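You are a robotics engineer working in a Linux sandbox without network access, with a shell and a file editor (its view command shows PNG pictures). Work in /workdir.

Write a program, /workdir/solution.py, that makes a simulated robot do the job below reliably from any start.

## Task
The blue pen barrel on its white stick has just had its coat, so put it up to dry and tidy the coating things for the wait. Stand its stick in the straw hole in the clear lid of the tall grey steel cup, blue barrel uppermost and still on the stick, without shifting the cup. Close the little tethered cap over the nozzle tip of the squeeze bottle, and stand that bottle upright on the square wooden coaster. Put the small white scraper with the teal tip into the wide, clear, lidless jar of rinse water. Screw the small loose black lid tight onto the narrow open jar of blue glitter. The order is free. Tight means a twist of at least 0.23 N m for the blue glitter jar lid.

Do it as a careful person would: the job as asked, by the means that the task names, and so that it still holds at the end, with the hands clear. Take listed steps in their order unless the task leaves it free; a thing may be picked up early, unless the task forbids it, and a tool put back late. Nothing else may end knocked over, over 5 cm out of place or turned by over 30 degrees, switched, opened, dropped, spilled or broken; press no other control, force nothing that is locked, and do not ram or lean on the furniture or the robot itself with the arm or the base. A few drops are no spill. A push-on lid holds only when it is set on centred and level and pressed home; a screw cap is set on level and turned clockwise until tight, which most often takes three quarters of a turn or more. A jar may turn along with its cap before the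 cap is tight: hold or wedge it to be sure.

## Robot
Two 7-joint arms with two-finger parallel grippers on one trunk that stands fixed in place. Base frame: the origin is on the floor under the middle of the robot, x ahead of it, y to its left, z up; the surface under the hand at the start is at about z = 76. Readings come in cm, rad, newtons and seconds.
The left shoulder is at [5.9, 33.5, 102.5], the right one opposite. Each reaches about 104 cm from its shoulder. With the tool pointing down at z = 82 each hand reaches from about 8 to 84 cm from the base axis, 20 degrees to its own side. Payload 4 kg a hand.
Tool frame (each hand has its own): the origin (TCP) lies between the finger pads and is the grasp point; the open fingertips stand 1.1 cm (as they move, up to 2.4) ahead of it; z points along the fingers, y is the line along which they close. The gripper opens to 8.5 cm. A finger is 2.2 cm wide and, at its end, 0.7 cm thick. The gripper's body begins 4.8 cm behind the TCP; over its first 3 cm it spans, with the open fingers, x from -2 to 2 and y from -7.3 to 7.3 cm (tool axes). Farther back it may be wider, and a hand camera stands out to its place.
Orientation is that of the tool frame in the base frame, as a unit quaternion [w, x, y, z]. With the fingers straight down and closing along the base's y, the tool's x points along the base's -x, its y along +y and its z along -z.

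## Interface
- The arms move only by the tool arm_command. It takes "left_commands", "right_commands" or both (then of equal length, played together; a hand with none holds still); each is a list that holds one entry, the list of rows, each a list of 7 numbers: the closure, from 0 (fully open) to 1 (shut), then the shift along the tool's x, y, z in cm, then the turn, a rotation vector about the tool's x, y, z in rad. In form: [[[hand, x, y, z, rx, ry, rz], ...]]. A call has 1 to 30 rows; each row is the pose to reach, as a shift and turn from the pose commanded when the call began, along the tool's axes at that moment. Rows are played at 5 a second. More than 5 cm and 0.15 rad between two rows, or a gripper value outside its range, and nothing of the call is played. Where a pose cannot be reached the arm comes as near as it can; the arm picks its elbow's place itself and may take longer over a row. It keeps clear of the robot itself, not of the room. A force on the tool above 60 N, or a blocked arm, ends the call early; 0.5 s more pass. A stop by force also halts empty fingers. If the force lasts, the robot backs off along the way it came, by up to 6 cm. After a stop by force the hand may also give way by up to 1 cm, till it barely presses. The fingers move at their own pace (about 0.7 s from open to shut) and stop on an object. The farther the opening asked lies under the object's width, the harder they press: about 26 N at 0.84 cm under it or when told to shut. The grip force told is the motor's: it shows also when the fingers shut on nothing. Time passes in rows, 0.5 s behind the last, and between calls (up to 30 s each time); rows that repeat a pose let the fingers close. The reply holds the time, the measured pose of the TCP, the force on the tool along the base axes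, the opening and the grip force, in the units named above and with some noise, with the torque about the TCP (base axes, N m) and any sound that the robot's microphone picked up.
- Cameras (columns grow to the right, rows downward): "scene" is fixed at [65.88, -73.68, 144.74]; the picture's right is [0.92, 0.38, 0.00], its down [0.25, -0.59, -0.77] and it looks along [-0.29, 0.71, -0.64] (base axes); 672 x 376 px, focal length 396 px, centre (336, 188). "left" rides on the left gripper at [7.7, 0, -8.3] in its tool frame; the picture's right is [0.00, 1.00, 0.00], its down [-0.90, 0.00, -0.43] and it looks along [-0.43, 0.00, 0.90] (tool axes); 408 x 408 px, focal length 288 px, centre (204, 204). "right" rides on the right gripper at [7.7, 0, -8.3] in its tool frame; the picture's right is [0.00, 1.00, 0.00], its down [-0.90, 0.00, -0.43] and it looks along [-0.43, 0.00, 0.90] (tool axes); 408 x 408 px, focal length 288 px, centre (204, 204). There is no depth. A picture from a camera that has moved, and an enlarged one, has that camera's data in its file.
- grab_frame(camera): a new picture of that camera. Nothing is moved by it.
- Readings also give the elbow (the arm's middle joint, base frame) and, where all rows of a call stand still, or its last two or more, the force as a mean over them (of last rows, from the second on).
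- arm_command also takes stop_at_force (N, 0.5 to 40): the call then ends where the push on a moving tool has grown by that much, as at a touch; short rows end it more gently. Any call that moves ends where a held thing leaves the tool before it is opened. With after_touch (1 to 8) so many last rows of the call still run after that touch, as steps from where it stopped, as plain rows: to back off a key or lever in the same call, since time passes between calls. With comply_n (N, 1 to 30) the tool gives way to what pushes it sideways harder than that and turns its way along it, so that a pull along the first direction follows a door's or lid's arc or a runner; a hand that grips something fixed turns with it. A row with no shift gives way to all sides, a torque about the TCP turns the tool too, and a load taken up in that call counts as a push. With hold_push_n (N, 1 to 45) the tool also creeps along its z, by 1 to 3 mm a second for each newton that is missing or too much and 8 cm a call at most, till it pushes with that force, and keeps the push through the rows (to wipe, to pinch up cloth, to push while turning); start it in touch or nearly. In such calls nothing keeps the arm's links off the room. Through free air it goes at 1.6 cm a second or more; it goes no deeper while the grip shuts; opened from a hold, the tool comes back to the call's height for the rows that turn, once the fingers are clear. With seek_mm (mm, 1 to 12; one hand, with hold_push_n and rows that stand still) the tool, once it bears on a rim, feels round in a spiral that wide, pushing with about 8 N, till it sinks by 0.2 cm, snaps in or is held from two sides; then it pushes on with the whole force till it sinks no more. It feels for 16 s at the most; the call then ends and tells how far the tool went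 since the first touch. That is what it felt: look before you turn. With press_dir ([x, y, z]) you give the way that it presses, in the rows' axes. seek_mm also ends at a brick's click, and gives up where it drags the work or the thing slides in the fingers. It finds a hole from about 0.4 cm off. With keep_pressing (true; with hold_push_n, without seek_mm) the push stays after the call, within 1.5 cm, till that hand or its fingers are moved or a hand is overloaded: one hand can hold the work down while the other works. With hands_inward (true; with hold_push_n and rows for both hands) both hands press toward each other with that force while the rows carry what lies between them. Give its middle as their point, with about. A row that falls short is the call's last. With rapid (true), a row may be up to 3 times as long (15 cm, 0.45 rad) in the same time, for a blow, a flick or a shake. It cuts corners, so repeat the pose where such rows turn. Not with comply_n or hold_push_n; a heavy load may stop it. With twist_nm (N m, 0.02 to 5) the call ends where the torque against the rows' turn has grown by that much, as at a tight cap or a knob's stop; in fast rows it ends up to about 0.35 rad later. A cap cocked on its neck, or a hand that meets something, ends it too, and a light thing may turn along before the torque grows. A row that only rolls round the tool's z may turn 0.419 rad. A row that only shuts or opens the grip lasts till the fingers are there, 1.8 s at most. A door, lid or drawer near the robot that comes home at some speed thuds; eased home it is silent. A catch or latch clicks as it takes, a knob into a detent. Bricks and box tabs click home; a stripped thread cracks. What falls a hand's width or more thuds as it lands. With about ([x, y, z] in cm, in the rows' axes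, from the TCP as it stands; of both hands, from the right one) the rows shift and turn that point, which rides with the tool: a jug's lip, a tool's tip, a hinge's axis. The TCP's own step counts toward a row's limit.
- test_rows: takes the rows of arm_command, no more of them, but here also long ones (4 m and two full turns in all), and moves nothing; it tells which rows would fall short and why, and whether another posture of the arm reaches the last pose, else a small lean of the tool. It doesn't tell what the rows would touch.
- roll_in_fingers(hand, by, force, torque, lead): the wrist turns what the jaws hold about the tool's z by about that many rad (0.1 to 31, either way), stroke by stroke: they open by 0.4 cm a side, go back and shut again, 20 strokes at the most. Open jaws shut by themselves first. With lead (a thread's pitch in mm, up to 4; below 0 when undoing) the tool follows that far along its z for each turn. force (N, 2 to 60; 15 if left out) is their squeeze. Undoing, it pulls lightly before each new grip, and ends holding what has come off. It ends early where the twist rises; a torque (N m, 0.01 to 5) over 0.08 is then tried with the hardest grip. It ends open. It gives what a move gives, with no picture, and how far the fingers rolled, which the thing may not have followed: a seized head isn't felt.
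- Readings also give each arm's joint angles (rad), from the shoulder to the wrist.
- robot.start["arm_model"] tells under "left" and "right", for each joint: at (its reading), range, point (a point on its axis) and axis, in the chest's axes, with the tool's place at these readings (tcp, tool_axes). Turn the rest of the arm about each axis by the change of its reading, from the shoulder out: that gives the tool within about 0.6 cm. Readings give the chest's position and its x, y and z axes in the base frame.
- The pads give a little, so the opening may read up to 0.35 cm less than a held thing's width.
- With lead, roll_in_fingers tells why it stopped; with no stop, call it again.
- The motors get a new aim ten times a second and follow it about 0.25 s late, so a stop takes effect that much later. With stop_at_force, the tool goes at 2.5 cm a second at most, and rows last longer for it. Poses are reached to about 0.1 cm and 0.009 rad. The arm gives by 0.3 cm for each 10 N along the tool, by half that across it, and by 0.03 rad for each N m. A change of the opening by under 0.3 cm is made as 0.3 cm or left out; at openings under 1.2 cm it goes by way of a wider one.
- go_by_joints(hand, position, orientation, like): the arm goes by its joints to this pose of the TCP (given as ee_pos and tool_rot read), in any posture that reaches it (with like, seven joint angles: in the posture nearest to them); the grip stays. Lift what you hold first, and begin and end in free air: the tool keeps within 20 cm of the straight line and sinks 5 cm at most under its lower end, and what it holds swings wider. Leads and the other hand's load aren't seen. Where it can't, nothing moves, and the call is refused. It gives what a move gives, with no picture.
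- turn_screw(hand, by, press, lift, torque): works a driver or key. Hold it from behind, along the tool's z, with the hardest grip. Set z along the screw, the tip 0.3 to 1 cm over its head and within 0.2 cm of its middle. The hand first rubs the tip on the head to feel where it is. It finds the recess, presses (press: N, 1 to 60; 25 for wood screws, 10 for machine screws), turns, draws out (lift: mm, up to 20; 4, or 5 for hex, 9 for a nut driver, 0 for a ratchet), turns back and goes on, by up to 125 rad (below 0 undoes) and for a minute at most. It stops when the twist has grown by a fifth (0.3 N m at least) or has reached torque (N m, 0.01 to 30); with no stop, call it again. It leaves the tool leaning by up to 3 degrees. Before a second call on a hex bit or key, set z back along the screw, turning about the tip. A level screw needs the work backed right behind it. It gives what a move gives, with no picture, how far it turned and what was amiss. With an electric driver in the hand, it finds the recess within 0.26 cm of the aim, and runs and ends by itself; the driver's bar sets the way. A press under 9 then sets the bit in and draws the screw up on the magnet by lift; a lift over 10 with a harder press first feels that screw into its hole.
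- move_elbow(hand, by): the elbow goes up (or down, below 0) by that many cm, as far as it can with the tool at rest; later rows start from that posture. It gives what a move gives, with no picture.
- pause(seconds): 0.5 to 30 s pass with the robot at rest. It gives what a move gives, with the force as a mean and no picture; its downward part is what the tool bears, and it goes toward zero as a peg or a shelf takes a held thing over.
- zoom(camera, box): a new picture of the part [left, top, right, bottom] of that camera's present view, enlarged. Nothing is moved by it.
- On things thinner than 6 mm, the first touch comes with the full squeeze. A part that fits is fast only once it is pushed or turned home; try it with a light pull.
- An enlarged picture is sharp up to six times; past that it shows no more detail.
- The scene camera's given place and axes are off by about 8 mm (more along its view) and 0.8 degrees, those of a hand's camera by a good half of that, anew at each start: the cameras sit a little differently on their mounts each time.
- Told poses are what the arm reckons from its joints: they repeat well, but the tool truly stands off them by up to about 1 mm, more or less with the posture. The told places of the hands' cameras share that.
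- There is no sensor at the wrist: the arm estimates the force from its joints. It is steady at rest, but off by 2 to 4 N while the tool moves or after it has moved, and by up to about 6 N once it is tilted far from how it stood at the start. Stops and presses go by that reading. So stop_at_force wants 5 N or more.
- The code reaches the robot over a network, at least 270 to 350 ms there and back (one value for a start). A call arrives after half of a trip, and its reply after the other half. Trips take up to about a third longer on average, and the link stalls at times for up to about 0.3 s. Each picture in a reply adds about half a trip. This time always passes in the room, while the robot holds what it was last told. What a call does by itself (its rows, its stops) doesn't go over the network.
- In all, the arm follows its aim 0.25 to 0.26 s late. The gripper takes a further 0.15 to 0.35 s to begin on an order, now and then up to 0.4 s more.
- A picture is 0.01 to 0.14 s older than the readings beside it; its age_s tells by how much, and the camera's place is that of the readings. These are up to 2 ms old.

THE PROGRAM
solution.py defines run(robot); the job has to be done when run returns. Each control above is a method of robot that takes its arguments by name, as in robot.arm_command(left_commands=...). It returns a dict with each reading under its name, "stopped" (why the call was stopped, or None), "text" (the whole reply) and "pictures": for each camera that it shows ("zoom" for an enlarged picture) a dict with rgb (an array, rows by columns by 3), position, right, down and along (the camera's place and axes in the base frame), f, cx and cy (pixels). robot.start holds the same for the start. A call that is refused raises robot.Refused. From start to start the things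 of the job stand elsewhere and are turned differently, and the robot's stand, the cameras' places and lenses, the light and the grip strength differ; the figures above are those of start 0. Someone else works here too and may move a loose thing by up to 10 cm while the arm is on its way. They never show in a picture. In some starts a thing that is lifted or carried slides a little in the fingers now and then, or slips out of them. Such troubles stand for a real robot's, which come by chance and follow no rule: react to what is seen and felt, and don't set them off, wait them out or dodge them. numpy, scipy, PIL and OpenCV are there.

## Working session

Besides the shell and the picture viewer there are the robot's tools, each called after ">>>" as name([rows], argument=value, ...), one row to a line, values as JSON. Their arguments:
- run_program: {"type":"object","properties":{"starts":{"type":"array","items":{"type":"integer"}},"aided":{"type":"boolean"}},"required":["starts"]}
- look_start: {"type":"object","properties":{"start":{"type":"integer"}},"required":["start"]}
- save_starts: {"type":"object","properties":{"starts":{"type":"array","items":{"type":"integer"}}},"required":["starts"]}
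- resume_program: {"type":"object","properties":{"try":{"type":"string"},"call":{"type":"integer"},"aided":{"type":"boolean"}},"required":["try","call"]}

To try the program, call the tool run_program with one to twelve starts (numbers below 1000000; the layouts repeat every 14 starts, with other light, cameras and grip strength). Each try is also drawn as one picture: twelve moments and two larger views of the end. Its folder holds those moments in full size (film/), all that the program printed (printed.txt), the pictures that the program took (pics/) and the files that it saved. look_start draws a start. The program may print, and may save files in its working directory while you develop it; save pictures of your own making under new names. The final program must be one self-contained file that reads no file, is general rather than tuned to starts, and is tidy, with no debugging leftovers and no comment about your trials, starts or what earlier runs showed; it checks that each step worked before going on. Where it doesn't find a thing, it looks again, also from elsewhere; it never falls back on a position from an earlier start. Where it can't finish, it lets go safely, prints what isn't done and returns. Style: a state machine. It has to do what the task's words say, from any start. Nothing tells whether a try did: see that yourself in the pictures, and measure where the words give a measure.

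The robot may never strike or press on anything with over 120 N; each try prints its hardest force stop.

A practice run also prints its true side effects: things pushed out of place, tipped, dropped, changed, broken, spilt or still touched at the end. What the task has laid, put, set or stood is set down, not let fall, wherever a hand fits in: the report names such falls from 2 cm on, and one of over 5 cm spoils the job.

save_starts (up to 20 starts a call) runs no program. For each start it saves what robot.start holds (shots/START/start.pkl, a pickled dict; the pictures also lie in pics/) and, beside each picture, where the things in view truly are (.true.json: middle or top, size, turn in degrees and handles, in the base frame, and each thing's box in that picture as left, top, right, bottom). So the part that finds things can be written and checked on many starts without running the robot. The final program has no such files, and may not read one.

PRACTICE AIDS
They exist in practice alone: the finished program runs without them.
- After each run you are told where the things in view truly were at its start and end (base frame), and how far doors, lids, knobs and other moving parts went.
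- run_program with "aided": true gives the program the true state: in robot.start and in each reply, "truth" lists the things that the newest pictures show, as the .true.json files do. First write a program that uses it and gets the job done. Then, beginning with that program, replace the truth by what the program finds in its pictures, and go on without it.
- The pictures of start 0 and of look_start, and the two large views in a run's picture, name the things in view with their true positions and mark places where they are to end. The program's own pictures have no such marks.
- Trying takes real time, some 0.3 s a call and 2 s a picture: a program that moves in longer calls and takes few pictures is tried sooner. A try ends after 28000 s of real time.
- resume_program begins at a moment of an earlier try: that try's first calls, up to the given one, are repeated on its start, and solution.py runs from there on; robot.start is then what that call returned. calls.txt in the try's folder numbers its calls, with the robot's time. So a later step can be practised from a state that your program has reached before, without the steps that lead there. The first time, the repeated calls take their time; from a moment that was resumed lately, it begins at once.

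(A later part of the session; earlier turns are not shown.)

```bash
cd /workdir; ls; ls runs | tail -15; wc -l solution.py src/*.py; cat runs/029_start75/printed.txt | tail -30; ls runs/029_start75/pics | head -100
```

```text
dev
pics
runs
shots
solution.py
src
start0
tools
trace.txt
view
026_start63
027_start63
028_start63
029_start63
029_start67
029_start68
029_start69
029_start70
029_start71
029_start72
029_start73
029_start74
029_start75
029_start76
029_start77
  1922 solution.py
   135 src/a_base.py
   356 src/b_arm.py
   246 src/c_cam.py
   262 src/d_see.py
   923 src/e_job.py
  3844 total
Trouble in 'carry' (screw the black lid tight onto the glitter jar): the left arm was stopped: stopped (left hand): the held thing left the tool; the commanded pose is now the measured one
Trouble in 'find' (screw the black lid tight onto the glitter jar): what looked like the lid is something else
Trouble in 'find' (screw the black lid tight onto the glitter jar): what looked like the lid is something else
Trouble in 'find' (screw the black lid tight onto the glitter jar): the black lid is not to be seen
Trouble in 'find' (screw the black lid tight onto the glitter jar): the black lid is not to be seen
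Done: put the scraper into the jar of rinse water
NOT DONE: screw the black lid tight onto the glitter jar
Done: close the tip cap of the squeeze bottle
Done: stand the squeeze bottle on the coaster
Done: stand the pen's stick in the straw hole of the cup
000_left.json
000_left.png
000_right.json
000_right.png
000_scene.json
000_scene.png
004_left.json
004_left.png
008_left.json
008_left.png
010_left.json
010_left.png
013_left.json
013_left.png
017_right.json
017_right.png
021_right.json
021_right.png
023_right.json
023_right.png
026_right.json
026_right.png
030_left.json
030_left.png
035_left.json
035_left.png
038_left.json
038_left.png
050_zoom.json
050_zoom.png
051_left.json
051_left.png
055_right.json
055_right.png
061_zoom.json
061_zoom.png
066_right.json
066_right.png
071_left.json
071_left.png
079_right.json
079_right.png
081_right.json
081_right.png
087_left.json
087_left.png
090_left.json
090_left.png
111_left.json
111_left.png
115_left.json
115_left.png
117_left.json
117_left.png
119_left.json
119_left.png
123_right.json
123_right.png
127_right.json
127_right.png
129_right.json
129_right.png
131_right.json
131_right.png
134_right.json
134_right.png
137_right.json
137_right.png
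144_left.json
144_left.png
146_left.json
146_left.png
148_left.json
148_left.png
150_left.json
150_left.png
155_right.json
155_right.png
157_right.json
157_right.png
161_right.json
161_right.png
163_right.json
163_right.png
165_right.json
165_right.png
170_zoom.json
170_zoom.png
173_zoom.json
173_zoom.png
177_zoom.json
177_zoom.png
181_right.json
181_right.png
187_right.json
187_right.png
191_zoom.json
191_zoom.png
196_zoom.json
196_zoom.png
```

View /workdir/runs/029_start75/film.png

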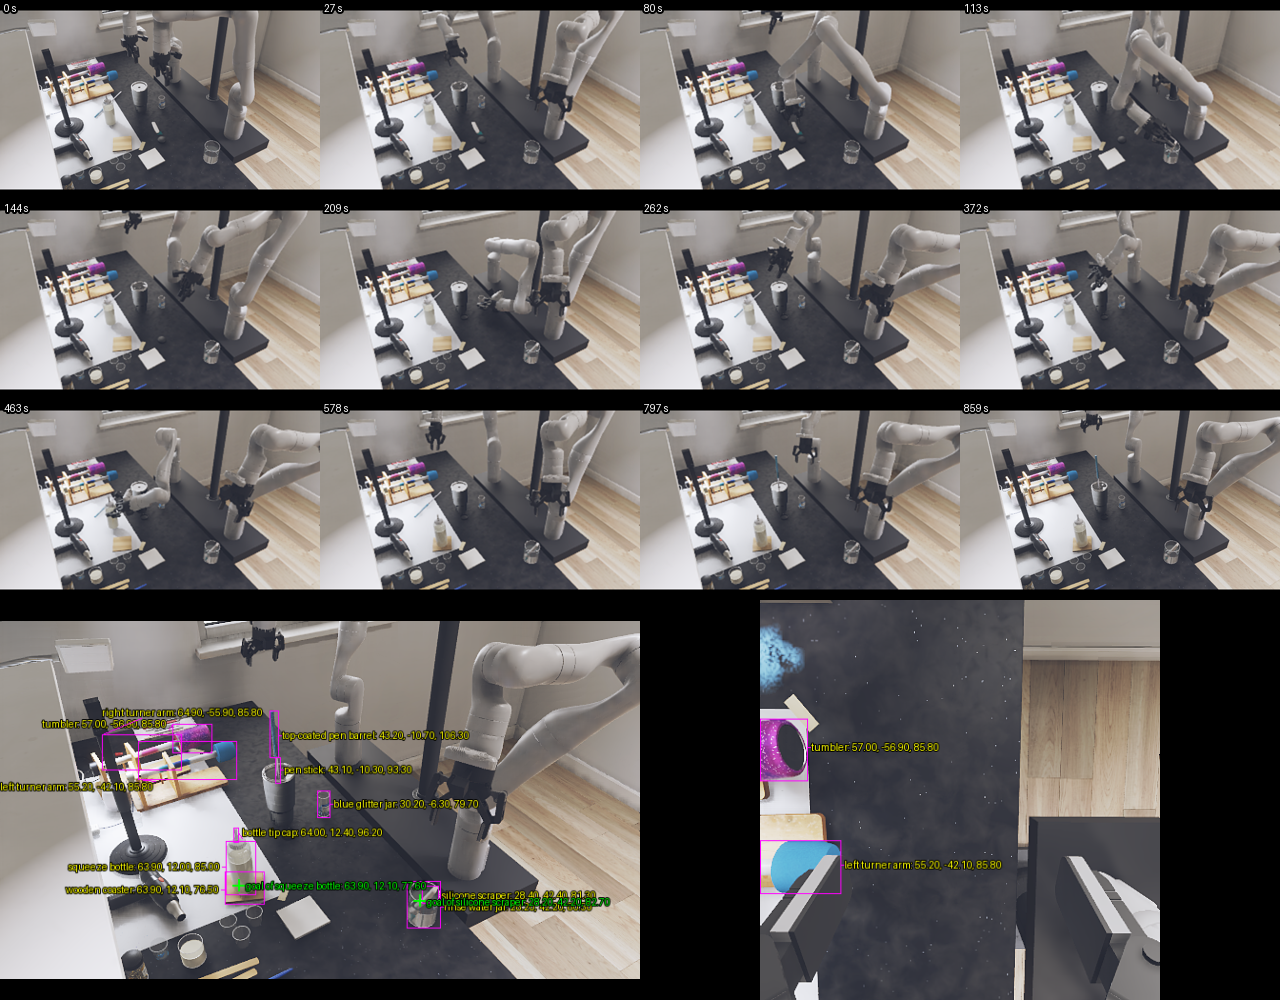

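```bash
cd /workdir; ls runs/029_start75; ls runs/029_start75/film; sed -n 84,125p runs/029_start75/calls.txt | cut -c1-260
```

```text
calls.txt
film
film.png
pics
printed.txt
solution.py
00_0s.png
01_27s.png
02_80s.png
03_113s.png
04_144s.png
05_209s.png
06_262s.png
07_372s.png
08_463s.png
09_578s.png
10_797s.png
11_859s.png
84 225.4 s go_by_joints
85 229.2 s go_by_joints
86 229.5 s grab_frame
87 234.2 s go_by_joints
88 238.6 s go_by_joints
89 239.0 s grab_frame
90 243.0 s go_by_joints
91 243.4 s grab_frame
92 246.1 s go_by_joints
93 246.4 s grab_frame
94 248.3 s go_by_joints
95 254.4 s go_by_joints
96 254.7 s grab_frame
97 258.8 s go_by_joints
98 262.4 s go_by_joints
99 262.8 s grab_frame
100 267.0 s go_by_joints
101 267.3 s grab_frame
102 270.3 s go_by_joints
103 270.6 s grab_frame
104 283.3 s go_by_joints
105 283.7 s grab_frame
106 287.0 s go_by_joints
107 289.8 s go_by_joints
108 290.1 s grab_frame
109 291.5 s arm_command
110 294.5 s go_by_joints
111 297.4 s go_by_joints
112 298.5 s arm_command
113 302.2 s go_by_joints
114 302.6 s grab_frame
115 306.1 s go_by_joints
116 306.4 s grab_frame
117 310.1 s go_by_joints
118 310.5 s grab_frame
119 313.4 s go_by_joints
120 313.7 s grab_frame
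121 315.8 s go_by_joints
122 318.0 s go_by_joints
123 320.1 s go_by_joints
124 320.4 s grab_frame
125 325.7 s go_by_joints
```

```bash
cd /workdir; grep -n "^class \|    def " src/e_job.py
```

```text
3:class Bench:
12:    def __init__(self, rig):
15:    def __getitem__(self, thing):
20:    def note(self, thing, seen, doubt=0.0):
26:    def forget(self, thing):
30:    def survey(self):
64:    def pictures_of(self, arm, target, views, distance, radius=np.inf, leeway=20):
72:    def locate(self, thing, arm):
86:    def confirm(self, thing, arm):
103:    def open_places(self, z):
108:    def crowding(self, places, but=None):
113:    def gaps(self, places, but):
118:    def places_in_line(self, thing):
127:class Held:
130:    def __init__(self, arm, thing, seen):
138:    def balls(self):
141:    def tool_pose(self, place, frame):
146:    def righted(self, axis, direction):
151:    def remeasure(self, pictures, gain):
155:        def posing(guesses):
183:class Chore:
189:    def __init__(self, bench):
194:    def nearer_arm(self, thing):
199:    def plan_with_carry(self, thing, options, costs, opening, placings):
203:        def workable(arm):
215:    def glides(self, thing, goals, swings, lift, arm, place, frame, **rules):
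230:    def approach(self, plans, opening, what):
241:    def grasp(self, thing, plans, opening, width, squeeze=FULL_OPEN):
262:    def pick_up(self, thing, plans, opening, width, lift, **squeeze):
274:    def check_grip(self):
278:    def leave(self, opening, floor=TABLE):
287:    def shunt(self, thing, grasps, width, goals):
302:    def watch(self, target, focus, views, distance, radius):
314:    def may_let_go(self, target):
323:class RinseScraper(Chore):
326:    def find(self):
333:    def width(self):
336:    def pinch(self, along, pitch, flipped):
341:    def pick(self):
350:    def draw_out(self):
359:    def layings(self, arm, place, frame, **rules):
366:    def lay_down(self):
376:    def placings(self, arm, place, frame, **rules):
385:    def carry(self):
392:    def aim(self):
396:    def sink(self):
412:    def check(self):
416:    def is_done(self, arm):
428:class CloseGlitterJar(Chore):
438:    def __init__(self, bench):
443:    def find(self):
448:    def locate_lid(self, arm):
455:    def top(self):
460:    def lid_grasps(self, arm, holder_posture):
466:    def turnings(self, arm, holder_posture, start=None, margin=1.0):
474:    def holding_cost(self, grip):
482:    def hold(self):
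503:    def draw_out(self):
517:    def shunt_jar(self, goals):
523:    def pick(self):
533:    def carry(self):
539:    def seat(self):
556:    def stroke(self, start, end, **options):
568:    def tighten(self):
578:    def unscrew(self):
586:    def release(self):
595:    def return_jar(self):
602:    def check(self):
606:    def is_done(self, arm):
613:class CapBottle(Chore):
619:    def __init__(self, bench):
623:    def find(self):
628:    def check(self):
633:    def is_done(self, arm):
644:    def sweep(self):
672:class ShelveBottle(Chore):
678:    def __init__(self, bench):
682:    def find(self):
689:    def pick(self):
701:    def placings(self, arm, place, frame, **rules):
705:    def carry(self):
722:    def sinking(self):
732:    def aim(self):
737:    def set_down(self):
751:    def check(self):
755:    def is_done(self, arm):
766:class StandPen(Chore):
771:    def find(self):
777:    def pick(self):
785:    def placings(self, arm, place, frame, **rules):
793:    def carry(self):
800:    def aim(self):
804:    def insert(self):
823:    def check(self):
827:    def is_done(self, arm):
830:        def posing(guesses):
844:class Job:
850:    def __init__(self, robot):
856:    def run(self):
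870:    def survey(self):
874:    def choose(self):
882:    def chore_done(self):
888:    def recover(self):
903:    def put_back(self, arm):
912:    def stand_clear(self):
917:    def report(self):
```

```bash
cd /workdir; sed -n 1,322p src/e_job.py
```

```text
# ---------------------------------------------------------------- what is known of the bench

class Bench:
    """The latest sighting of each thing, and the ways to get a new one."""

    THINGS = (STAND, CUP, WATER_JAR, GLITTER_JAR, COASTER, BOTTLE, LID, SCRAPER, PEN)
    # The left hand's views of the bench, mirrored for the right: (x, y, degrees of azimuth, degrees of dip).
    VIEWS = ((40, -6, -75, 50), (66, 3, -25, 62), (36, 10, -45, 85), (36, 42, 10, 85))
    # The room that the tumbler turners take beside the phone stand.
    TURNERS_FROM_STAND = dots((-38, -31, -24, -17, -10), (-28, -41))

    def __init__(self, rig):
        self.rig, self.seen, self.surveys, self.misses = rig, {}, 0, []

    def __getitem__(self, thing):
        if thing not in self.seen:
            raise Trouble(f"the {thing.name} is not to be seen")
        return self.seen[thing]

    def note(self, thing, seen, doubt=0.0):
        self.seen[thing] = seen
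        self.rig.standing[thing.name] = [(*seen.place[:2], radius + doubt, seen.place[2] + height)
                                         for radius, height in thing.body]
        return seen

    def forget(self, thing):
        self.seen.pop(thing, None)
        self.rig.standing.pop(thing.name, None)

    def survey(self):
        """Look over the whole bench with both hands, each time from somewhat other places."""
        rig, pictures = self.rig, []
        rng = np.random.default_rng(self.surveys)
        rig.standing["anything"] = [(220.0, 0.0, 200.0, ROOF)]
        try:
            for arm in rig.arms:
                arm.other.park()
                own = [] if self.surveys else [rig.first[arm.side]]
                change = min(self.surveys, 1) * rng.uniform(-1, 1, (4, 4)) * (5, 7, 15, 5)
                for x, y, azimuth, dip in self.VIEWS + change:
                    target = np.array([x, y * arm.sign, TABLE])
                    own += rig.look(arm, target, azimuth * arm.sign * DEG, dip * DEG, 48, leeway=40)
                rig.lenses[arm.side].calibrate(own)
                pictures += own
        finally:
            del rig.standing["anything"]
        self.surveys += 1
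        for thing in self.THINGS:
            last = self.seen.get(thing)
            seen = (last and thing.find(pictures, last.place, 3.0)) or thing.find(pictures)
            if seen and thing is BOTTLE and COASTER in self.seen and apart(seen.place, self[COASTER].place) < 5.5:
                seen = thing.find(pictures, seen.place, 2.0, TABLE + COASTER_HEIGHT)
            if seen:
                self.note(thing, seen)
            else:
                self.seen.pop(thing, None)
        if GLITTER_JAR in self.seen and self[GLITTER_JAR].shape is LIDDED_JAR:
            self.forget(LID)
        if STAND in self.seen:
            rig.back_limit = self[STAND].place[0] + 5
            rig.standing["turners"] = [(*spot, 5.5, CLUTTER_TOP)
                                       for spot in self[STAND].place[:2] + self.TURNERS_FROM_STAND]

    def pictures_of(self, arm, target, views, distance, radius=np.inf, leeway=20):
        """Pictures of a place; a view is (degrees round from the arm's side of it, degrees of dip)."""
        straight, pictures = bearing(target - arm.shoulder), []
        for swing, dip in views:
            azimuth = straight + arm.sign * swing * DEG
            pictures += self.rig.look(arm, target, azimuth, dip * DEG, distance, radius, leeway, pictures)
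        return pictures

    def locate(self, thing, arm):
        """Look for a thing where it was; if it is gone from there, look round that place from more sides."""
        last, pictures = self[thing], []
        focus, dip = last.point(0, 0, 0.6 * thing.height), 72 - 1.2 * thing.height
        for swing, distance in ((0, 34), (-45, 44), (45, 44)):
            pictures += self.pictures_of(arm, focus, [(swing, dip)], distance)
            seen = pictures and thing.refind(pictures, last)
            if not seen and len(pictures) > 1:
                seen = thing.find(pictures, last.place, MOVED_AT_MOST)
            if seen:
                return self.note(thing, seen)
        del self.seen[thing]
        raise Trouble(f"the {thing.name} is not where it was")

    def confirm(self, thing, arm):
        """A sighting of the thing from where the hand is; None if it is gone, and then all round its place is avoided.

        A view counts for nothing if the hand hides the thing, or if it has missed it at this place before.
        """
        last, picture = self[thing], self.rig.grab(arm)
        if picture.sees(last.place + last.shape.edges[:, :3] @ last.frame.T).mean() < 0.25:
            return last
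        seen = thing.refind([picture], last)
        if seen and apart(seen.place, last.place) < 1.5:
            return seen
        if any(apart(place, last.place) < 1 and np.linalg.norm(eye - picture.place) < 4 for place, eye in self.misses):
            return last
        self.misses.append((last.place, picture.place))
        self.note(thing, last, doubt=MOVED_AT_MOST)
        return None

    def open_places(self, z):
        """Places at this height over the front strip of the bench, the roomiest first."""
        places = dots(np.arange(*OPEN_STRIP[:2], 4), np.arange(*OPEN_STRIP[2:], 4.5), z)
        return places[np.argsort(self.crowding(places), kind="stable")]

    def crowding(self, places, but=None):
        """How unhandy each place is for the things that stand round it, the tall ones most."""
        gaps, heights = self.gaps(places, but)
        return 0.1 * np.abs(places[:, 1]) - np.minimum((gaps - 0.4 * np.minimum(heights, 18)).min(1), 9)

    def gaps(self, places, but):
        """The level distances from places to all that stands but one thing, and the heights of what stands."""
        x, y, radii, tops = np.array([body[1:] for body in self.rig.obstacles(self.rig.left) if body[0] != but]).T
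        return np.hypot(places[..., :1] - x, places[..., 1:2] - y) - radii, tops - TABLE

    def places_in_line(self, thing):
        """A few roomy places to which a small round thing can be drawn in a straight line, the best first."""
        start = self[thing].place
        places = self.open_places(start[2])
        gaps, lengths = self.gaps(np.linspace(start, places, 16), thing.name)[0], np.linalg.norm(places - start, axis=1)
        free = (gaps > np.minimum(3.2, gaps[0] - 0.05)).all((0, 2)) & (lengths > 4)
        return [places[i] for i in np.argsort(0.1 * lengths + self.crowding(places, thing.name)) if free[i]][:8]


class Held:
    """A thing in a hand: its pose in the tool frame, and the way back to where it was taken."""

    def __init__(self, arm, thing, seen):
        self.arm, self.thing, self.shape, self.width = arm, thing, seen.shape, arm.width
        self.place, self.frame = arm.to_tool(seen.place) * (1, 0, 1), arm.frame.T @ seen.frame
        if thing.mark:
            self.frame = turn_between(self.frame[:, 0], self.frame[:, 0] * (1, 0, 1)) @ self.frame
        self.taken_at, self.lifted_posture = arm.place, arm.posture

    @property
    def balls(self):
        return self.thing.balls(self.place, self.frame)

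    def tool_pose(self, place, frame):
        """The tool's pose that gives the thing this pose."""
        tool = frame @ self.frame.T
        return place - tool @ self.place, tool

    def righted(self, axis, direction):
        """The thing's frame after the least turn that points one of its axes in a direction."""
        frame = self.arm.frame @ self.frame
        return turn_between(frame[:, axis], direction) @ frame

    def remeasure(self, pictures, gain):
        """See whether the thing has slid or swung in the fingers: then that fits the pictures better by `gain`."""
        pads = np.array([0, 0, fingertip_reach(self.width) - 0.6])

        def posing(guesses):
            swung = Rotation.from_rotvec(guesses[:, 3:]).as_matrix()
            places = pads + swung @ (self.place - pads) + guesses[:, :3]
            return self.arm.to_base(places), self.arm.frame @ swung @ self.frame

        steps = np.array([0.25, 0.15, 0.25, 0.5 * DEG, 2 * DEG, 0.5 * DEG])
        guesses = dots(np.arange(-8, 9) * 0.25, (-0.2, 0, 0.2), np.arange(-4, 5) * 0.25,
                       0, np.arange(-24, 25, 2) * DEG, 0)
        firm = self.shape.fit(pictures, posing, np.zeros((1, 6)), 0.25 * steps, 0.08)
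        slid = self.shape.fit(pictures, posing, guesses, steps, 0.2)
        if slid.score > max(0.85 * self.shape.sure, gain * firm.score):
            self.place, self.frame = self.arm.to_tool(slid.place), self.arm.frame.T @ slid.frame


def pinch_pose(spot, frame, width):
    """The tool pose in which the lowest part of the fingertips, shut to this width, is at the spot."""
    corner = -PAD_HALF_WIDTH * np.clip(frame[2, 0] * 1e3, -1, 1)
    return spot - frame @ (corner, 0, fingertip_reach(width)), frame


def raised(pose, up, back=0.0):
    """A pose moved up, and back along the fingers."""
    return pose[0] + up * UP - back * pose[1][:, 2], pose[1]


# ---------------------------------------------------------------- the chores
# A state is a method that acts, checks the outcome and returns the next state, or None when its chore is done.

class Chore:
    """One part of the job. Its states begin with `find`; `is_done` looks whether its goal holds."""

    goal = ""
    may_undo = ()

    def __init__(self, bench):
        self.bench, self.rig = bench, bench.rig
        self.arm = None
        self.done, self.failures = False, 0

    def nearer_arm(self, thing):
        arm = min(self.rig.arms, key=lambda arm: apart(arm.shoulder, self.bench[thing].place))
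        arm.other.park()
        return arm

    def plan_with_carry(self, thing, options, costs, opening, placings):
        """The grasps after which one of the `placings(arm, place, frame, **rules)` can follow, with its cost added."""
        seen = self.bench[thing]

        def workable(arm):
            scene = dict(width=opening, other=arm.other.balls(arm.other.parked_posture))
            for plan in arm.plans(options, costs, touching=[thing.name], **scene)[:40]:
                tool_place, tool = plan.poses[-1]
                place, frame = (seen.place - tool_place) @ tool, tool.T @ seen.frame
                load = thing.balls(place, frame)
                for onward in placings(arm, place, frame, start=plan.postures[0], load=load, **scene)[:1]:
                    plan.cost += onward.cost
                    yield plan

        return [plan for arm in self.rig.arms for plan in islice(workable(arm), 4)]

    def glides(self, thing, goals, swings, lift, arm, place, frame, **rules):
        """Plans that carry a thing low over the bench straight to one of the goals, turning it by one of the swings."""
        if arm.held:
            start, tool = at_height(arm.to_base(place), TABLE + thing.lift + lift), arm.frame
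        else:
            start, tool = self.bench[thing].point(0, 0, lift), self.bench[thing].frame @ frame.T
        options, costs, shares = [], [], np.linspace(0, 1, 15)
        for (rank, goal), swing in product(enumerate(goals), np.multiply(swings, DEG)):
            spots = start + np.outer(shares, at_height(goal, start[2]) - start)
            tools = [turn(UP, share * swing) @ tool for share in shares]
            poses = [(spot - turned @ place, turned) for spot, turned in zip(spots, tools)]
            options.append(poses + [raised(poses[-1], 1, back=9)])
            costs.append(0.4 * rank + 0.5 * abs(swing))
        return arm.plans(options, costs, tries=1, touching=[thing.name], **rules)

    def approach(self, plans, opening, what):
        """Bring a hand, opened so far, to the start of the cheapest plan to which there is a way; returns that plan."""
        for plan in sorted(plans, key=lambda plan: plan.cost)[:8]:
            self.arm = arm = plan.arm
            if not arm.other.way_out:
                arm.other.park()
            arm.jaws(opening)
            if arm.fly(plan.postures[0]):
                return plan
        raise Trouble(f"no way to reach the {what}")

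    def grasp(self, thing, plans, opening, width, squeeze=FULL_OPEN):
        """Go in by one of the plans and grip, looking on the way; the thing's sighting, or None if it was gone."""
        plan = self.approach(plans, opening, thing.name)
        arm, planned = plan.arm, self.bench[thing]
        seen = self.bench.confirm(thing, arm)
        if seen:
            spin = seen.frame @ planned.frame.T
            poses = [(seen.place + spin @ (place - planned.place), spin @ frame) for place, frame in plan.poses]
            arm.way_out = poses[-2::-1]
            self.bench.note(thing, seen)
            arm.ease(*poses)
        if not (seen and self.bench.confirm(thing, arm)):
            arm.way_out = [(at_height(arm.place, max(arm.place[2], CLUTTER_TOP, TABLE + thing.height + 8)), arm.frame)]
            arm.back_out()
            return None
        arm.jaws(width + 0.4, rows=3)
        arm.jaws(max(0.0, width - squeeze), rows=3)
        if abs(arm.width - width) > 0.45 or arm.reading("finger_force") < 3:
            raise Trouble(f"the fingers missed the {thing.name}")
        return seen

    def pick_up(self, thing, plans, opening, width, lift, **squeeze):
        """Grasp and lift; whether the thing was there."""
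        seen = self.grasp(thing, plans, opening, width, **squeeze)
        if seen:
            arm = self.arm
            arm.held = Held(arm, thing, seen)
            self.bench.forget(thing)
            arm.move(arm.place + lift * UP, step=min(1.5, lift / 5))
            self.check_grip()
            arm.held.lifted_posture, arm.way_out = arm.posture, []
        return bool(seen)

    def check_grip(self):
        if not self.arm.grips:
            raise Trouble(f"the {self.arm.held.thing.name} slipped out of the fingers")

    def leave(self, opening, floor=TABLE):
        """Let go of the held thing where it stands and draw the hand back."""
        arm, held = self.arm, self.arm.held
        place = at_height(arm.to_base(held.place), floor + held.thing.lift)
        self.bench.note(held.thing, Sighting(held.shape, place, held.righted(2, UP), 1.0))
        arm.let_go(opening - arm.width)
        arm.way_out = [raised((arm.place, arm.frame), 1, back=9)]
        arm.back_out()

    def shunt(self, thing, grasps, width, goals):
        """Move a thing, just clear of the bench, to the first of the goals that can be reached."""
        opening = width + 1.8
        glides = partial(self.glides, thing, goals, (0,), 0.6)
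        options = [[raised(pose, 4, back=6), pose] for pose in grasps]
        plans = goals and self.plan_with_carry(thing, options, 0.0, opening, glides)
        if self.pick_up(thing, plans, opening, width, lift=0.6):
            arm = self.arm
            arm.way_out = [(arm.place, arm.frame)]
            plan = cheapest(glides(arm, arm.held.place, arm.held.frame, margin=0.0), f"move the {thing.name}")
            arm.ease(*plan.poses[1:-1])
            self.check_grip()
            arm.lower(arm.held.taken_at[2])
            self.leave(opening)

    def watch(self, target, focus, views, distance, radius):
        """The free hand measures the held thing and its target; whether the target is still there."""
        pictures = self.bench.pictures_of(self.arm.other, focus, views, distance, radius, leeway=70)
        self.check_grip()
        if len(pictures) > 1:
            self.arm.held.remeasure(pictures, gain=1.0)
        else:
            self.arm.held.remeasure(pictures + [self.rig.grab(self.arm)], gain=1.3)
        seen = target.refind(pictures or [self.rig.grab(self.arm)], self.bench[target])
        self.bench.note(target, seen or self.bench.locate(target, self.arm.other))
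        return bool(seen)

    def may_let_go(self, target):
        """The free hand takes a last look at the target; if it has been moved, the load is drawn out again."""
        if self.bench.confirm(target, self.arm.other):
            return True
        self.arm.back_out()
        self.bench.locate(target, self.arm.other)
        return False
```

```bash
cd /workdir; sed -n 428,612p src/e_job.py; sed -n 844,923p src/e_job.py; sed -n 60,84p runs/029_start75/calls.txt | tr '\n' ';'
```

```text
class CloseGlitterJar(Chore):
    goal = "screw the black lid tight onto the glitter jar"

    TWIST = 0.35
    LEAST_TURN = 3.6
    SEATED = TABLE + JAR_HEIGHT - 0.68
    HALF_STROKE = 32 * DEG
    JAR_WIDTH, LID_WIDTH, PICKING_WIDTH, STROKING_WIDTH = 4.0, 4.7, 6.6, 6.0
    TIPS_OVER_RIM = 0.25

    def __init__(self, bench):
        super().__init__(bench)
        self.holder, self.home, self.rolls = None, None, ()
        self.turned, self.unscrewed, self.tight = 0.0, False, False

    def find(self):
        if self.bench.locate(GLITTER_JAR, self.nearer_arm(GLITTER_JAR)).shape is OPEN_JAR:
            self.locate_lid(self.nearer_arm(LID))
        return self.return_jar if self.tight else self.hold

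    def locate_lid(self, arm):
        """Black on black, the lid is faint from afar; from near it has to show clearly."""
        if self.bench.locate(LID, arm).score < 0.42:
            self.bench.forget(LID)
            raise Trouble("what looked like the lid is something else")

    @property
    def top(self):
        """The place of the TCP that turns the lid."""
        z = self.SEATED + self.TIPS_OVER_RIM + fingertip_reach(self.LID_WIDTH)
        return at_height(self.bench[GLITTER_JAR].place, z)

    def lid_grasps(self, arm, holder_posture):
        spot = self.bench[LID].point(0, 0, self.TIPS_OVER_RIM)
        poses = [pinch_pose(spot, tool_frame(azimuth, 90 * DEG), self.LID_WIDTH) for azimuth in circle(15)]
        return arm.plans([[raised(pose, JAR_HEIGHT + 5), pose] for pose in poses], width=self.PICKING_WIDTH,
                         touching=[LID.name], other=arm.other.balls(holder_posture, width=self.JAR_WIDTH))

    def turnings(self, arm, holder_posture, start=None, margin=1.0):
        """Plans that come down on the jar with room for the strokes of the wrist; the two hands may come close."""
        options = [[(self.top + up * UP, tool_frame(azimuth + share * self.HALF_STROKE, 90 * DEG))
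                    for up, share in ((6, 1), (0, 1), (0, 0), (0, -1))] for azimuth in circle(10)]
        middles, radii, behind = arm.other.balls(holder_posture, width=self.JAR_WIDTH)
        return arm.plans(options, start=start, width=self.STROKING_WIDTH, margin=margin, touching=[GLITTER_JAR.name],
                         other=(middles, radii - 0.8, behind))

    def holding_cost(self, grip):
        """The cost of a grip on the jar with that of the other hand's work beside it; inf if that can't be done."""
        cost = grip.cost
        for planner in [self.turnings] + [self.lid_grasps] * (self.bench[GLITTER_JAR].shape is OPEN_JAR):
            if np.isfinite(cost):
                cost += min((plan.cost for plan in planner(grip.arm.other, grip.postures[-1])), default=np.inf)
        return cost

    def hold(self):
        """One hand grips the jar low down from the side."""
        jar = self.bench[GLITTER_JAR]
        ways = [(azimuth, *way) for azimuth in circle(10)
                for way in ((17, False, 4.0), (21, False, 3.7), (26, False, 3.2), (36, True, 3.0), (42, True, 2.1))]
        poses = [raised((jar.point(0, 0, z), tool_frame(azimuth, pitch * DEG, flipped)), 0, back=1.0)
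                 for azimuth, pitch, flipped, z in ways]
        grips = self.rig.plans([[raised(pose, 10, back=2), pose] for pose in poses], [0.06 * way[1] for way in ways],
                               14, width=5.6, touching=[GLITTER_JAR.name])
        for grip in grips:
            grip.cost = self.holding_cost(grip)
        grips = [grip for grip in grips if np.isfinite(grip.cost)]
        if not grips or (self.failures >= 2 and self.home is None):
            return self.draw_out
        seen = self.grasp(GLITTER_JAR, grips, 5.6, self.JAR_WIDTH)
        if not seen:
            return self.find
        self.holder, self.arm = self.arm, self.arm.other
        seen.place = self.holder.to_base(self.holder.to_tool((seen.place + jar.place) / 2) * (1, 0, 1))
        return self.pick if seen.shape is OPEN_JAR else self.carry

    def draw_out(self):
        """No room for both hands: bring the lid into the open if it is hemmed in or in the way, else the jar."""
        jar, places = self.bench[GLITTER_JAR], self.bench.places_in_line(GLITTER_JAR)
        lid_is_handy = (places and self.lid_grasps(arm, arm.other.parked_posture) for arm in self.rig.arms)
        if jar.shape is OPEN_JAR and not any(lid_is_handy):
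            spot = self.bench[LID].point(0, 0, self.TIPS_OVER_RIM)
            grasps = [pinch_pose(spot, tool_frame(azimuth, pitch * DEG), self.LID_WIDTH)
                      for azimuth, pitch in product(circle(20), (50, 70))]
            self.shunt(LID, grasps, self.LID_WIDTH, self.bench.places_in_line(LID))
        else:
            self.home = jar.place if self.home is None else self.home
            self.shunt_jar(places)
        return self.find

    def shunt_jar(self, goals):
        jar = self.bench[GLITTER_JAR]
        grasps = [raised((jar.point(0, 0, JAR_HEIGHT - 0.6), tool_frame(azimuth, pitch * DEG)), 0, back=0.6)
                  for azimuth, pitch in product(circle(20), (30, 50, 70, 90, 110, 130))]
        self.shunt(GLITTER_JAR, grasps, self.JAR_WIDTH if jar.shape is OPEN_JAR else self.LID_WIDTH, goals)

    def pick(self):
        arm, holding = self.arm, self.holder.posture
        plans = self.lid_grasps(arm, holding)[:8]
        for plan in plans:
            plan.cost += min((onward.cost for onward in self.turnings(arm, holding, plan.postures[0])), default=99)
        if self.pick_up(LID, plans, self.PICKING_WIDTH, self.LID_WIDTH, JAR_HEIGHT + 5):
            return self.carry
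        self.locate_lid(arm)
        return self.pick

    def carry(self):
        arm = self.arm
        poses = arm.begin(self.turnings(arm, self.holder.posture, margin=0.6), "turn the lid").poses
        arm.way_out, self.rolls = poses[:1], (poses[1][1], poses[-1][1])
        return self.seat if arm.held else self.tighten

    def seat(self):
        """Set the lid on level; if it bears on the rim, press it and then feel round till it sinks over the neck."""
        arm, jar = self.arm, self.bench[GLITTER_JAR]
        self.check_grip()
        pose = arm.held.tool_pose(at_height(jar.place, self.SEATED), arm.held.righted(2, UP))
        for feeling in ({}, {"seek_mm": 7}, {"seek_mm": 12}):
            arm.ease(raised(pose, 2))
            arm.lower(pose[0][2] - 0.6, step=0.1)
            felt = ""
            if arm.place[2] > pose[0][2] + 0.3:
                felt = arm.play([[arm.closure, 0, 0, 0, 0, 0, 0]] * 10, hold_push_n=8, **feeling)["stopped"] or ""
            self.check_grip()
            if arm.place[2] < pose[0][2] + 0.3 or "sank" in felt:
                arm.held, jar.shape, self.turned = None, LIDDED_JAR, 0.0
                return self.tighten
        raise Trouble("the lid does not go over the jar's neck")

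    def stroke(self, start, end, **options):
        """Take a new grip on the lid at one roll of the wrist and turn to the other; whether the turn was stopped."""
        arm = self.arm
        arm.jaws(self.STROKING_WIDTH, rows=2)
        arm.ease((self.top, start))
        arm.jaws(0.0, rows=4)
        if abs(arm.width - self.LID_WIDTH) > 0.4:
            raise Trouble("the fingers missed the lid on the jar")
        reply = arm.follow([(arm.place - 0.05 * UP, end)], swing=0.1, **options)
        self.turned += wrap(bearing(start[:, 0]) - bearing(arm.frame[:, 0]))
        return bool(reply["stopped"])

    def tighten(self):
        """Tight is when the twist stops three strokes running, the last of them at once."""
        stops = 0
        for _ in range(14):
            before = self.turned
            stops = stops + 1 if self.stroke(*self.rolls, twist_nm=self.TWIST) else 0
            if stops >= 3 and self.turned - before < 0.5:
                return self.release if self.turned > self.LEAST_TURN or self.unscrewed else self.unscrew
        raise Trouble("the lid does not get tight")

    def unscrew(self):
        """A lid that binds early is cocked; turned back and let go, it settles level."""
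        self.unscrewed = True
        for _ in range(int(self.turned / (2 * self.HALF_STROKE)) + 2):
            self.stroke(*self.rolls[::-1])
        self.turned = 0.0
        return self.tighten

    def release(self):
        self.tight = True
        self.arm.let_go(self.STROKING_WIDTH - self.arm.width)
        self.arm.back_out()
        self.arm.park()
        self.holder.let_go(1.8)
        self.holder.back_out()
        return self.return_jar

    def return_jar(self):
        if self.home is None or apart(self.bench[GLITTER_JAR].place, self.home) < 2.5:
            return self.check
        way = unit(self.bench[GLITTER_JAR].place - self.home)
        self.shunt_jar([self.home + short * way for short in (0.5, 2.0)])
        return self.find

    def check(self):
        if not self.is_done(self.nearer_arm(GLITTER_JAR)):
            raise Trouble("the lid does not show on the jar")

    def is_done(self, arm):
        jar = self.bench[GLITTER_JAR]
        pictures = self.bench.pictures_of(arm, jar.point(0, 0, 4), [(0, 50)], 30, 10, leeway=50)
        seen = GLITTER_JAR.find(pictures, jar.place, 1.5)
        return bool(seen) and self.bench.note(GLITTER_JAR, seen).shape is LIDDED_JAR


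class Job:
    """The state machine: survey, then the states of each chore in turn, and `recover` after any trouble."""

    TRIES = 5
    VISITS = 5

    def __init__(self, robot):
        self.rig = Rig(robot)
        self.bench = Bench(self.rig)
        self.chores = [kind(self.bench) for kind in (RinseScraper, CloseGlitterJar, CapBottle, ShelveBottle, StandPen)]
        self.chore, self.visits = self.chores[0], Counter()

    def run(self):
        state = self.survey
        while state != self.report:
            try:
                self.visits[state] += 1
                if self.visits[state] > self.VISITS:
                    raise Trouble(f"no headway in state '{state.__name__}'")
                state = state() or self.chore_done
            except (Trouble, self.rig.robot.Refused) as trouble:
                print(f"Trouble in '{state.__name__}' ({self.chore.goal}): {trouble}")
                self.chore.failures += 1
                state = self.recover if self.visits[self.recover] < 3 else self.report
        self.report()

    def survey(self):
        self.bench.survey()
        return self.choose

    def choose(self):
        waiting = [chore for chore in self.chores if not chore.done and chore.failures < self.TRIES]
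        if not waiting:
            return self.stand_clear
        self.chore = min(waiting, key=lambda chore: chore.failures // 2)
        self.visits.clear()
        return self.chore.find

    def chore_done(self):
        """What this chore may have undone is looked at again."""
        for chore in self.chores:
            chore.done = chore is self.chore or (chore.done and not isinstance(chore, self.chore.may_undo))
        return self.choose

    def recover(self):
        """Put back what is held, open the hands and draw them out, the upper one first; then look anew."""
        for arm in sorted(self.rig.arms, key=lambda arm: -arm.place[2]):
            if arm.grips:
                self.put_back(arm)
            if arm.held:
                arm.way_out = [raised((arm.place, arm.frame), 2, back=9)]
            if arm.way_out and arm.width > 0.3:
                arm.let_go(2.2)
            arm.held = None
            arm.back_out()
            arm.park()
            arm.jaws(FULL_OPEN)
        return self.survey

    def put_back(self, arm):
        """Set the held thing down where it was taken or, if no way leads there, gently on what is below."""
        arm.back_out()
        if not arm.other.way_out:
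            arm.other.park()
        if apart(arm.place, arm.held.taken_at) > 1:
            arm.fly(arm.held.lifted_posture)
        arm.lower(arm.held.taken_at[2] - 0.1, step=0.25)

    def stand_clear(self):
        for arm in self.rig.arms:
            arm.park()
        return self.report

    def report(self):
        for chore in self.chores:
            print(f"{'Done' if chore.done else 'NOT DONE'}: {chore.goal}")


def run(robot):
    Job(robot).run()
60 166.9 s arm_command;61 167.3 s grab_frame;62 169.3 s arm_command;63 171.2 s arm_command;64 173.9 s arm_command;65 177.0 s go_by_joints;66 177.3 s grab_frame;67 183.8 s arm_command;68 184.1 s grab_frame;69 186.1 s arm_command;70 188.1 s arm_command;71 190.9 s arm_command;72 192.9 s go_by_joints;73 195.8 s arm_command;74 199.0 s arm_command;75 201.6 s go_by_joints;76 203.9 s go_by_joints;77 205.7 s arm_command;78 208.5 s arm_command;79 211.5 s arm_command;80 214.4 s go_by_joints;81 217.2 s go_by_joints;82 219.9 s go_by_joints;83 221.4 s arm_command;84 225.4 s go_by_joints;
```

```bash
cd /workdir; python3 -c "
from PIL import Image
ims=[Image.open('runs/029_start75/film/'+n) for n in ['04_144s.png','05_209s.png','06_262s.png','11_859s.png']]
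w,h=ims[0].size; print(w,h)
m=Image.new('RGB',(2*w,2*h))
for i,im in enumerate(ims): m.paste(im,((i%2)*w,(i//2)*h))
m.save('view/a.png')
"
```

```text
640 400
```

View /workdir/view/a.png

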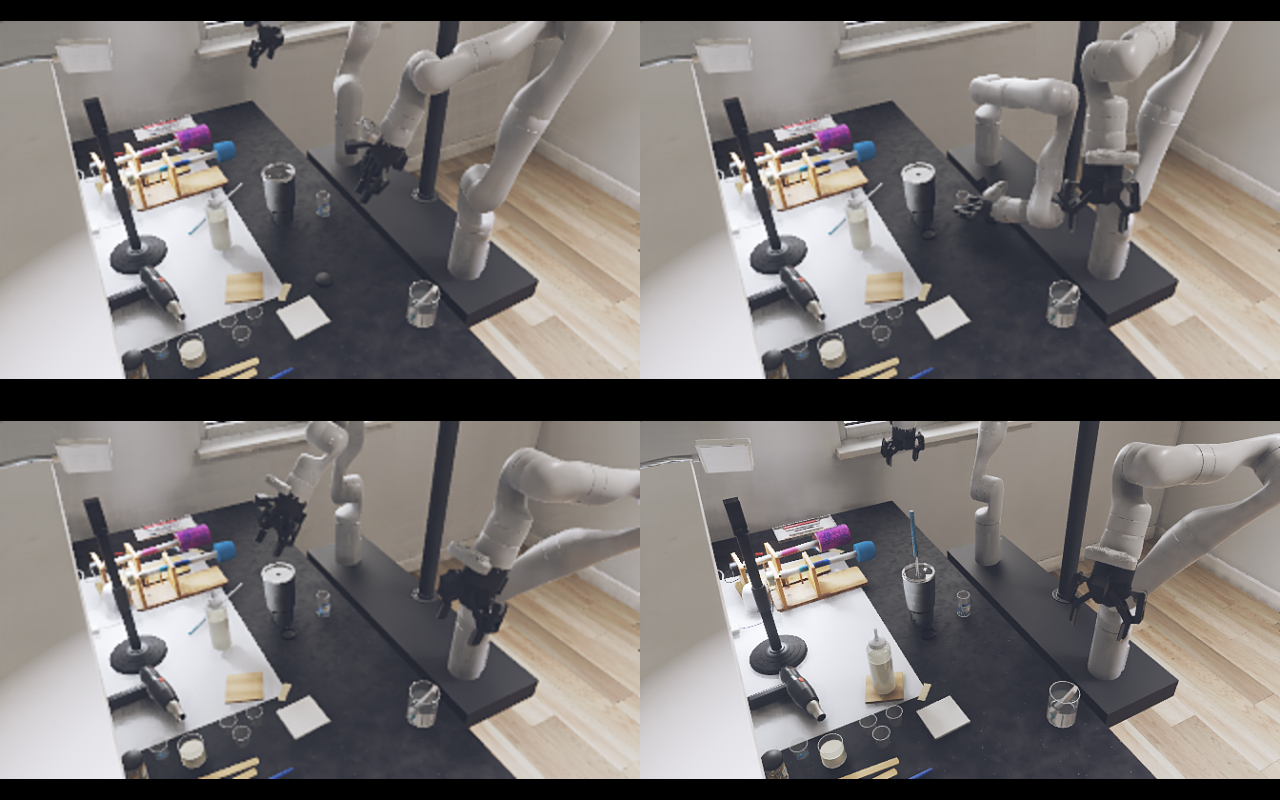

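```bash
cd /workdir; cat tools/raw.py; ls runs/029_start75/pics | grep png | sed 's/.png//' | tr '\n' ' '; python3 tools/raw.py 029_start75 a.png 4 408 087_left 090_left 111_left 117_left 123_right 134_right 137_right 144_left
```

```text
"""raw.py folder out cols size name..."""
import sys,cv2,json,numpy as np
cols=int(sys.argv[3]); sz=int(sys.argv[4]); ims=[]
for n in sys.argv[5:]:
    p=f'/workdir/runs/{sys.argv[1]}/pics/{n}'
    im=cv2.resize(cv2.imread(p+'.png'),(sz,sz),interpolation=cv2.INTER_AREA)
    cv2.putText(im,n,(4,14),0,.45,(0,255,255),1); ims.append(im)
    try: print(n, open(p+'.json').read().replace('\n','').replace(' ','')[:330])
    except Exception as e: print(n,e)
while len(ims)%cols: ims.append(0*ims[0])
cv2.imwrite('/workdir/view/'+sys.argv[2],np.vstack([np.hstack(ims[i:i+cols]) for i in range(0,len(ims),cols)]))
000_left 000_right 000_scene 004_left 008_left 010_left 013_left 017_right 021_right 023_right 026_right 030_left 035_left 038_left 050_zoom 051_left 055_right 061_zoom 066_right 071_left 079_right 081_right 087_left 090_left 111_left 115_left 117_left 119_left 123_right 127_right 129_right 131_right 134_right 137_right 144_left 146_left 148_left 150_left 155_right 157_right 161_right 163_right 165_right 170_zoom 173_zoom 177_zoom 181_right 187_right 191_zoom 196_zoom 199_zoom 201_right 203_right 207_right 209_right 213_right 215_right 217_right 219_right 221_right 223_right 226_right 228_right 230_right 232_right 234_right 236_right 238_right 240_right 242_right 244_right 248_zoom 249_right 252_left 257_left 264_left 266_zoom 269_zoom 273_zoom 277_right 281_right 285_right 287_right 296_zoom 298_zoom 303_left 308_zoom 313_right 317_right 324_left 326_left 328_left 330_left 333_right 336_right 338_right 340_right 342_right 348_left 352_left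 354_left 356_left 359_right 361_right 363_right 365_right 368_right 375_left 377_left 379_left 381_left 384_right 387_right 391_right 393_right 087_left {"position":[50.87,15.87,99.15],"right":[-0.4978,-0.8673,-0.0032],"down":[-0.7831,0.4478,0.4315],"along":[-0.3728,0.2173,-0.902],"f":287.8,"cx":204.0,"cy":204.0,"age_s":0.03}
090_left {"position":[50.86,16.03,86.75],"right":[-0.5051,-0.863,0.0057],"down":[-0.7774,0.4579,0.4314],"along":[-0.3749,0.2134,-0.9022],"f":287.8,"cx":204.0,"cy":204.0,"age_s":0.022}
111_left {"position":[38.1,27.99,115.06],"right":[-0.9971,-0.0763,0.0018],"down":[-0.0705,0.9119,-0.4043],"along":[0.0291,-0.4033,-0.9146],"f":287.8,"cx":204.0,"cy":204.0,"age_s":0.046}
117_left {"position":[33.45,5.7,123.84],"right":[-0.6073,-0.7945,-0.0026],"down":[-0.7891,0.6029,0.1178],"along":[-0.092,0.0735,-0.993],"f":287.8,"cx":204.0,"cy":204.0,"age_s":0.014}
123_right {"position":[33.53,-18.21,116.56],"right":[0.994,-0.1094,0.0011],"down":[-0.1017,-0.9274,-0.3602],"along":[0.0403,0.3579,-0.933],"f":287.8,"cx":204.0,"cy":204.0,"age_s":0.04}
134_right {"position":[18.67,-25.11,123.31],"right":[0.851,-0.5252,-0.0002],"down":[-0.5052,-0.8184,-0.2738],"along":[0.1436,0.2332,-0.9617],"f":287.8,"cx":204.0,"cy":204.0,"age_s":0.048}
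137_right {"position":[44.8,-1.77,110.79],"right":[0.6317,-0.7752,0.0015],"down":[-0.7581,-0.6175,0.2096],"along":[-0.1616,-0.1336,-0.9778],"f":287.8,"cx":204.0,"cy":204.0,"age_s":0.033}
144_left {"position":[34.73,28.58,114.79],"right":[-0.9972,-0.074,-0.0031],"down":[-0.0605,0.8385,-0.5415],"along":[0.0426,-0.5398,-0.8408],"f":287.8,"cx":204.0,"cy":204.0,"age_s":0.015}
```

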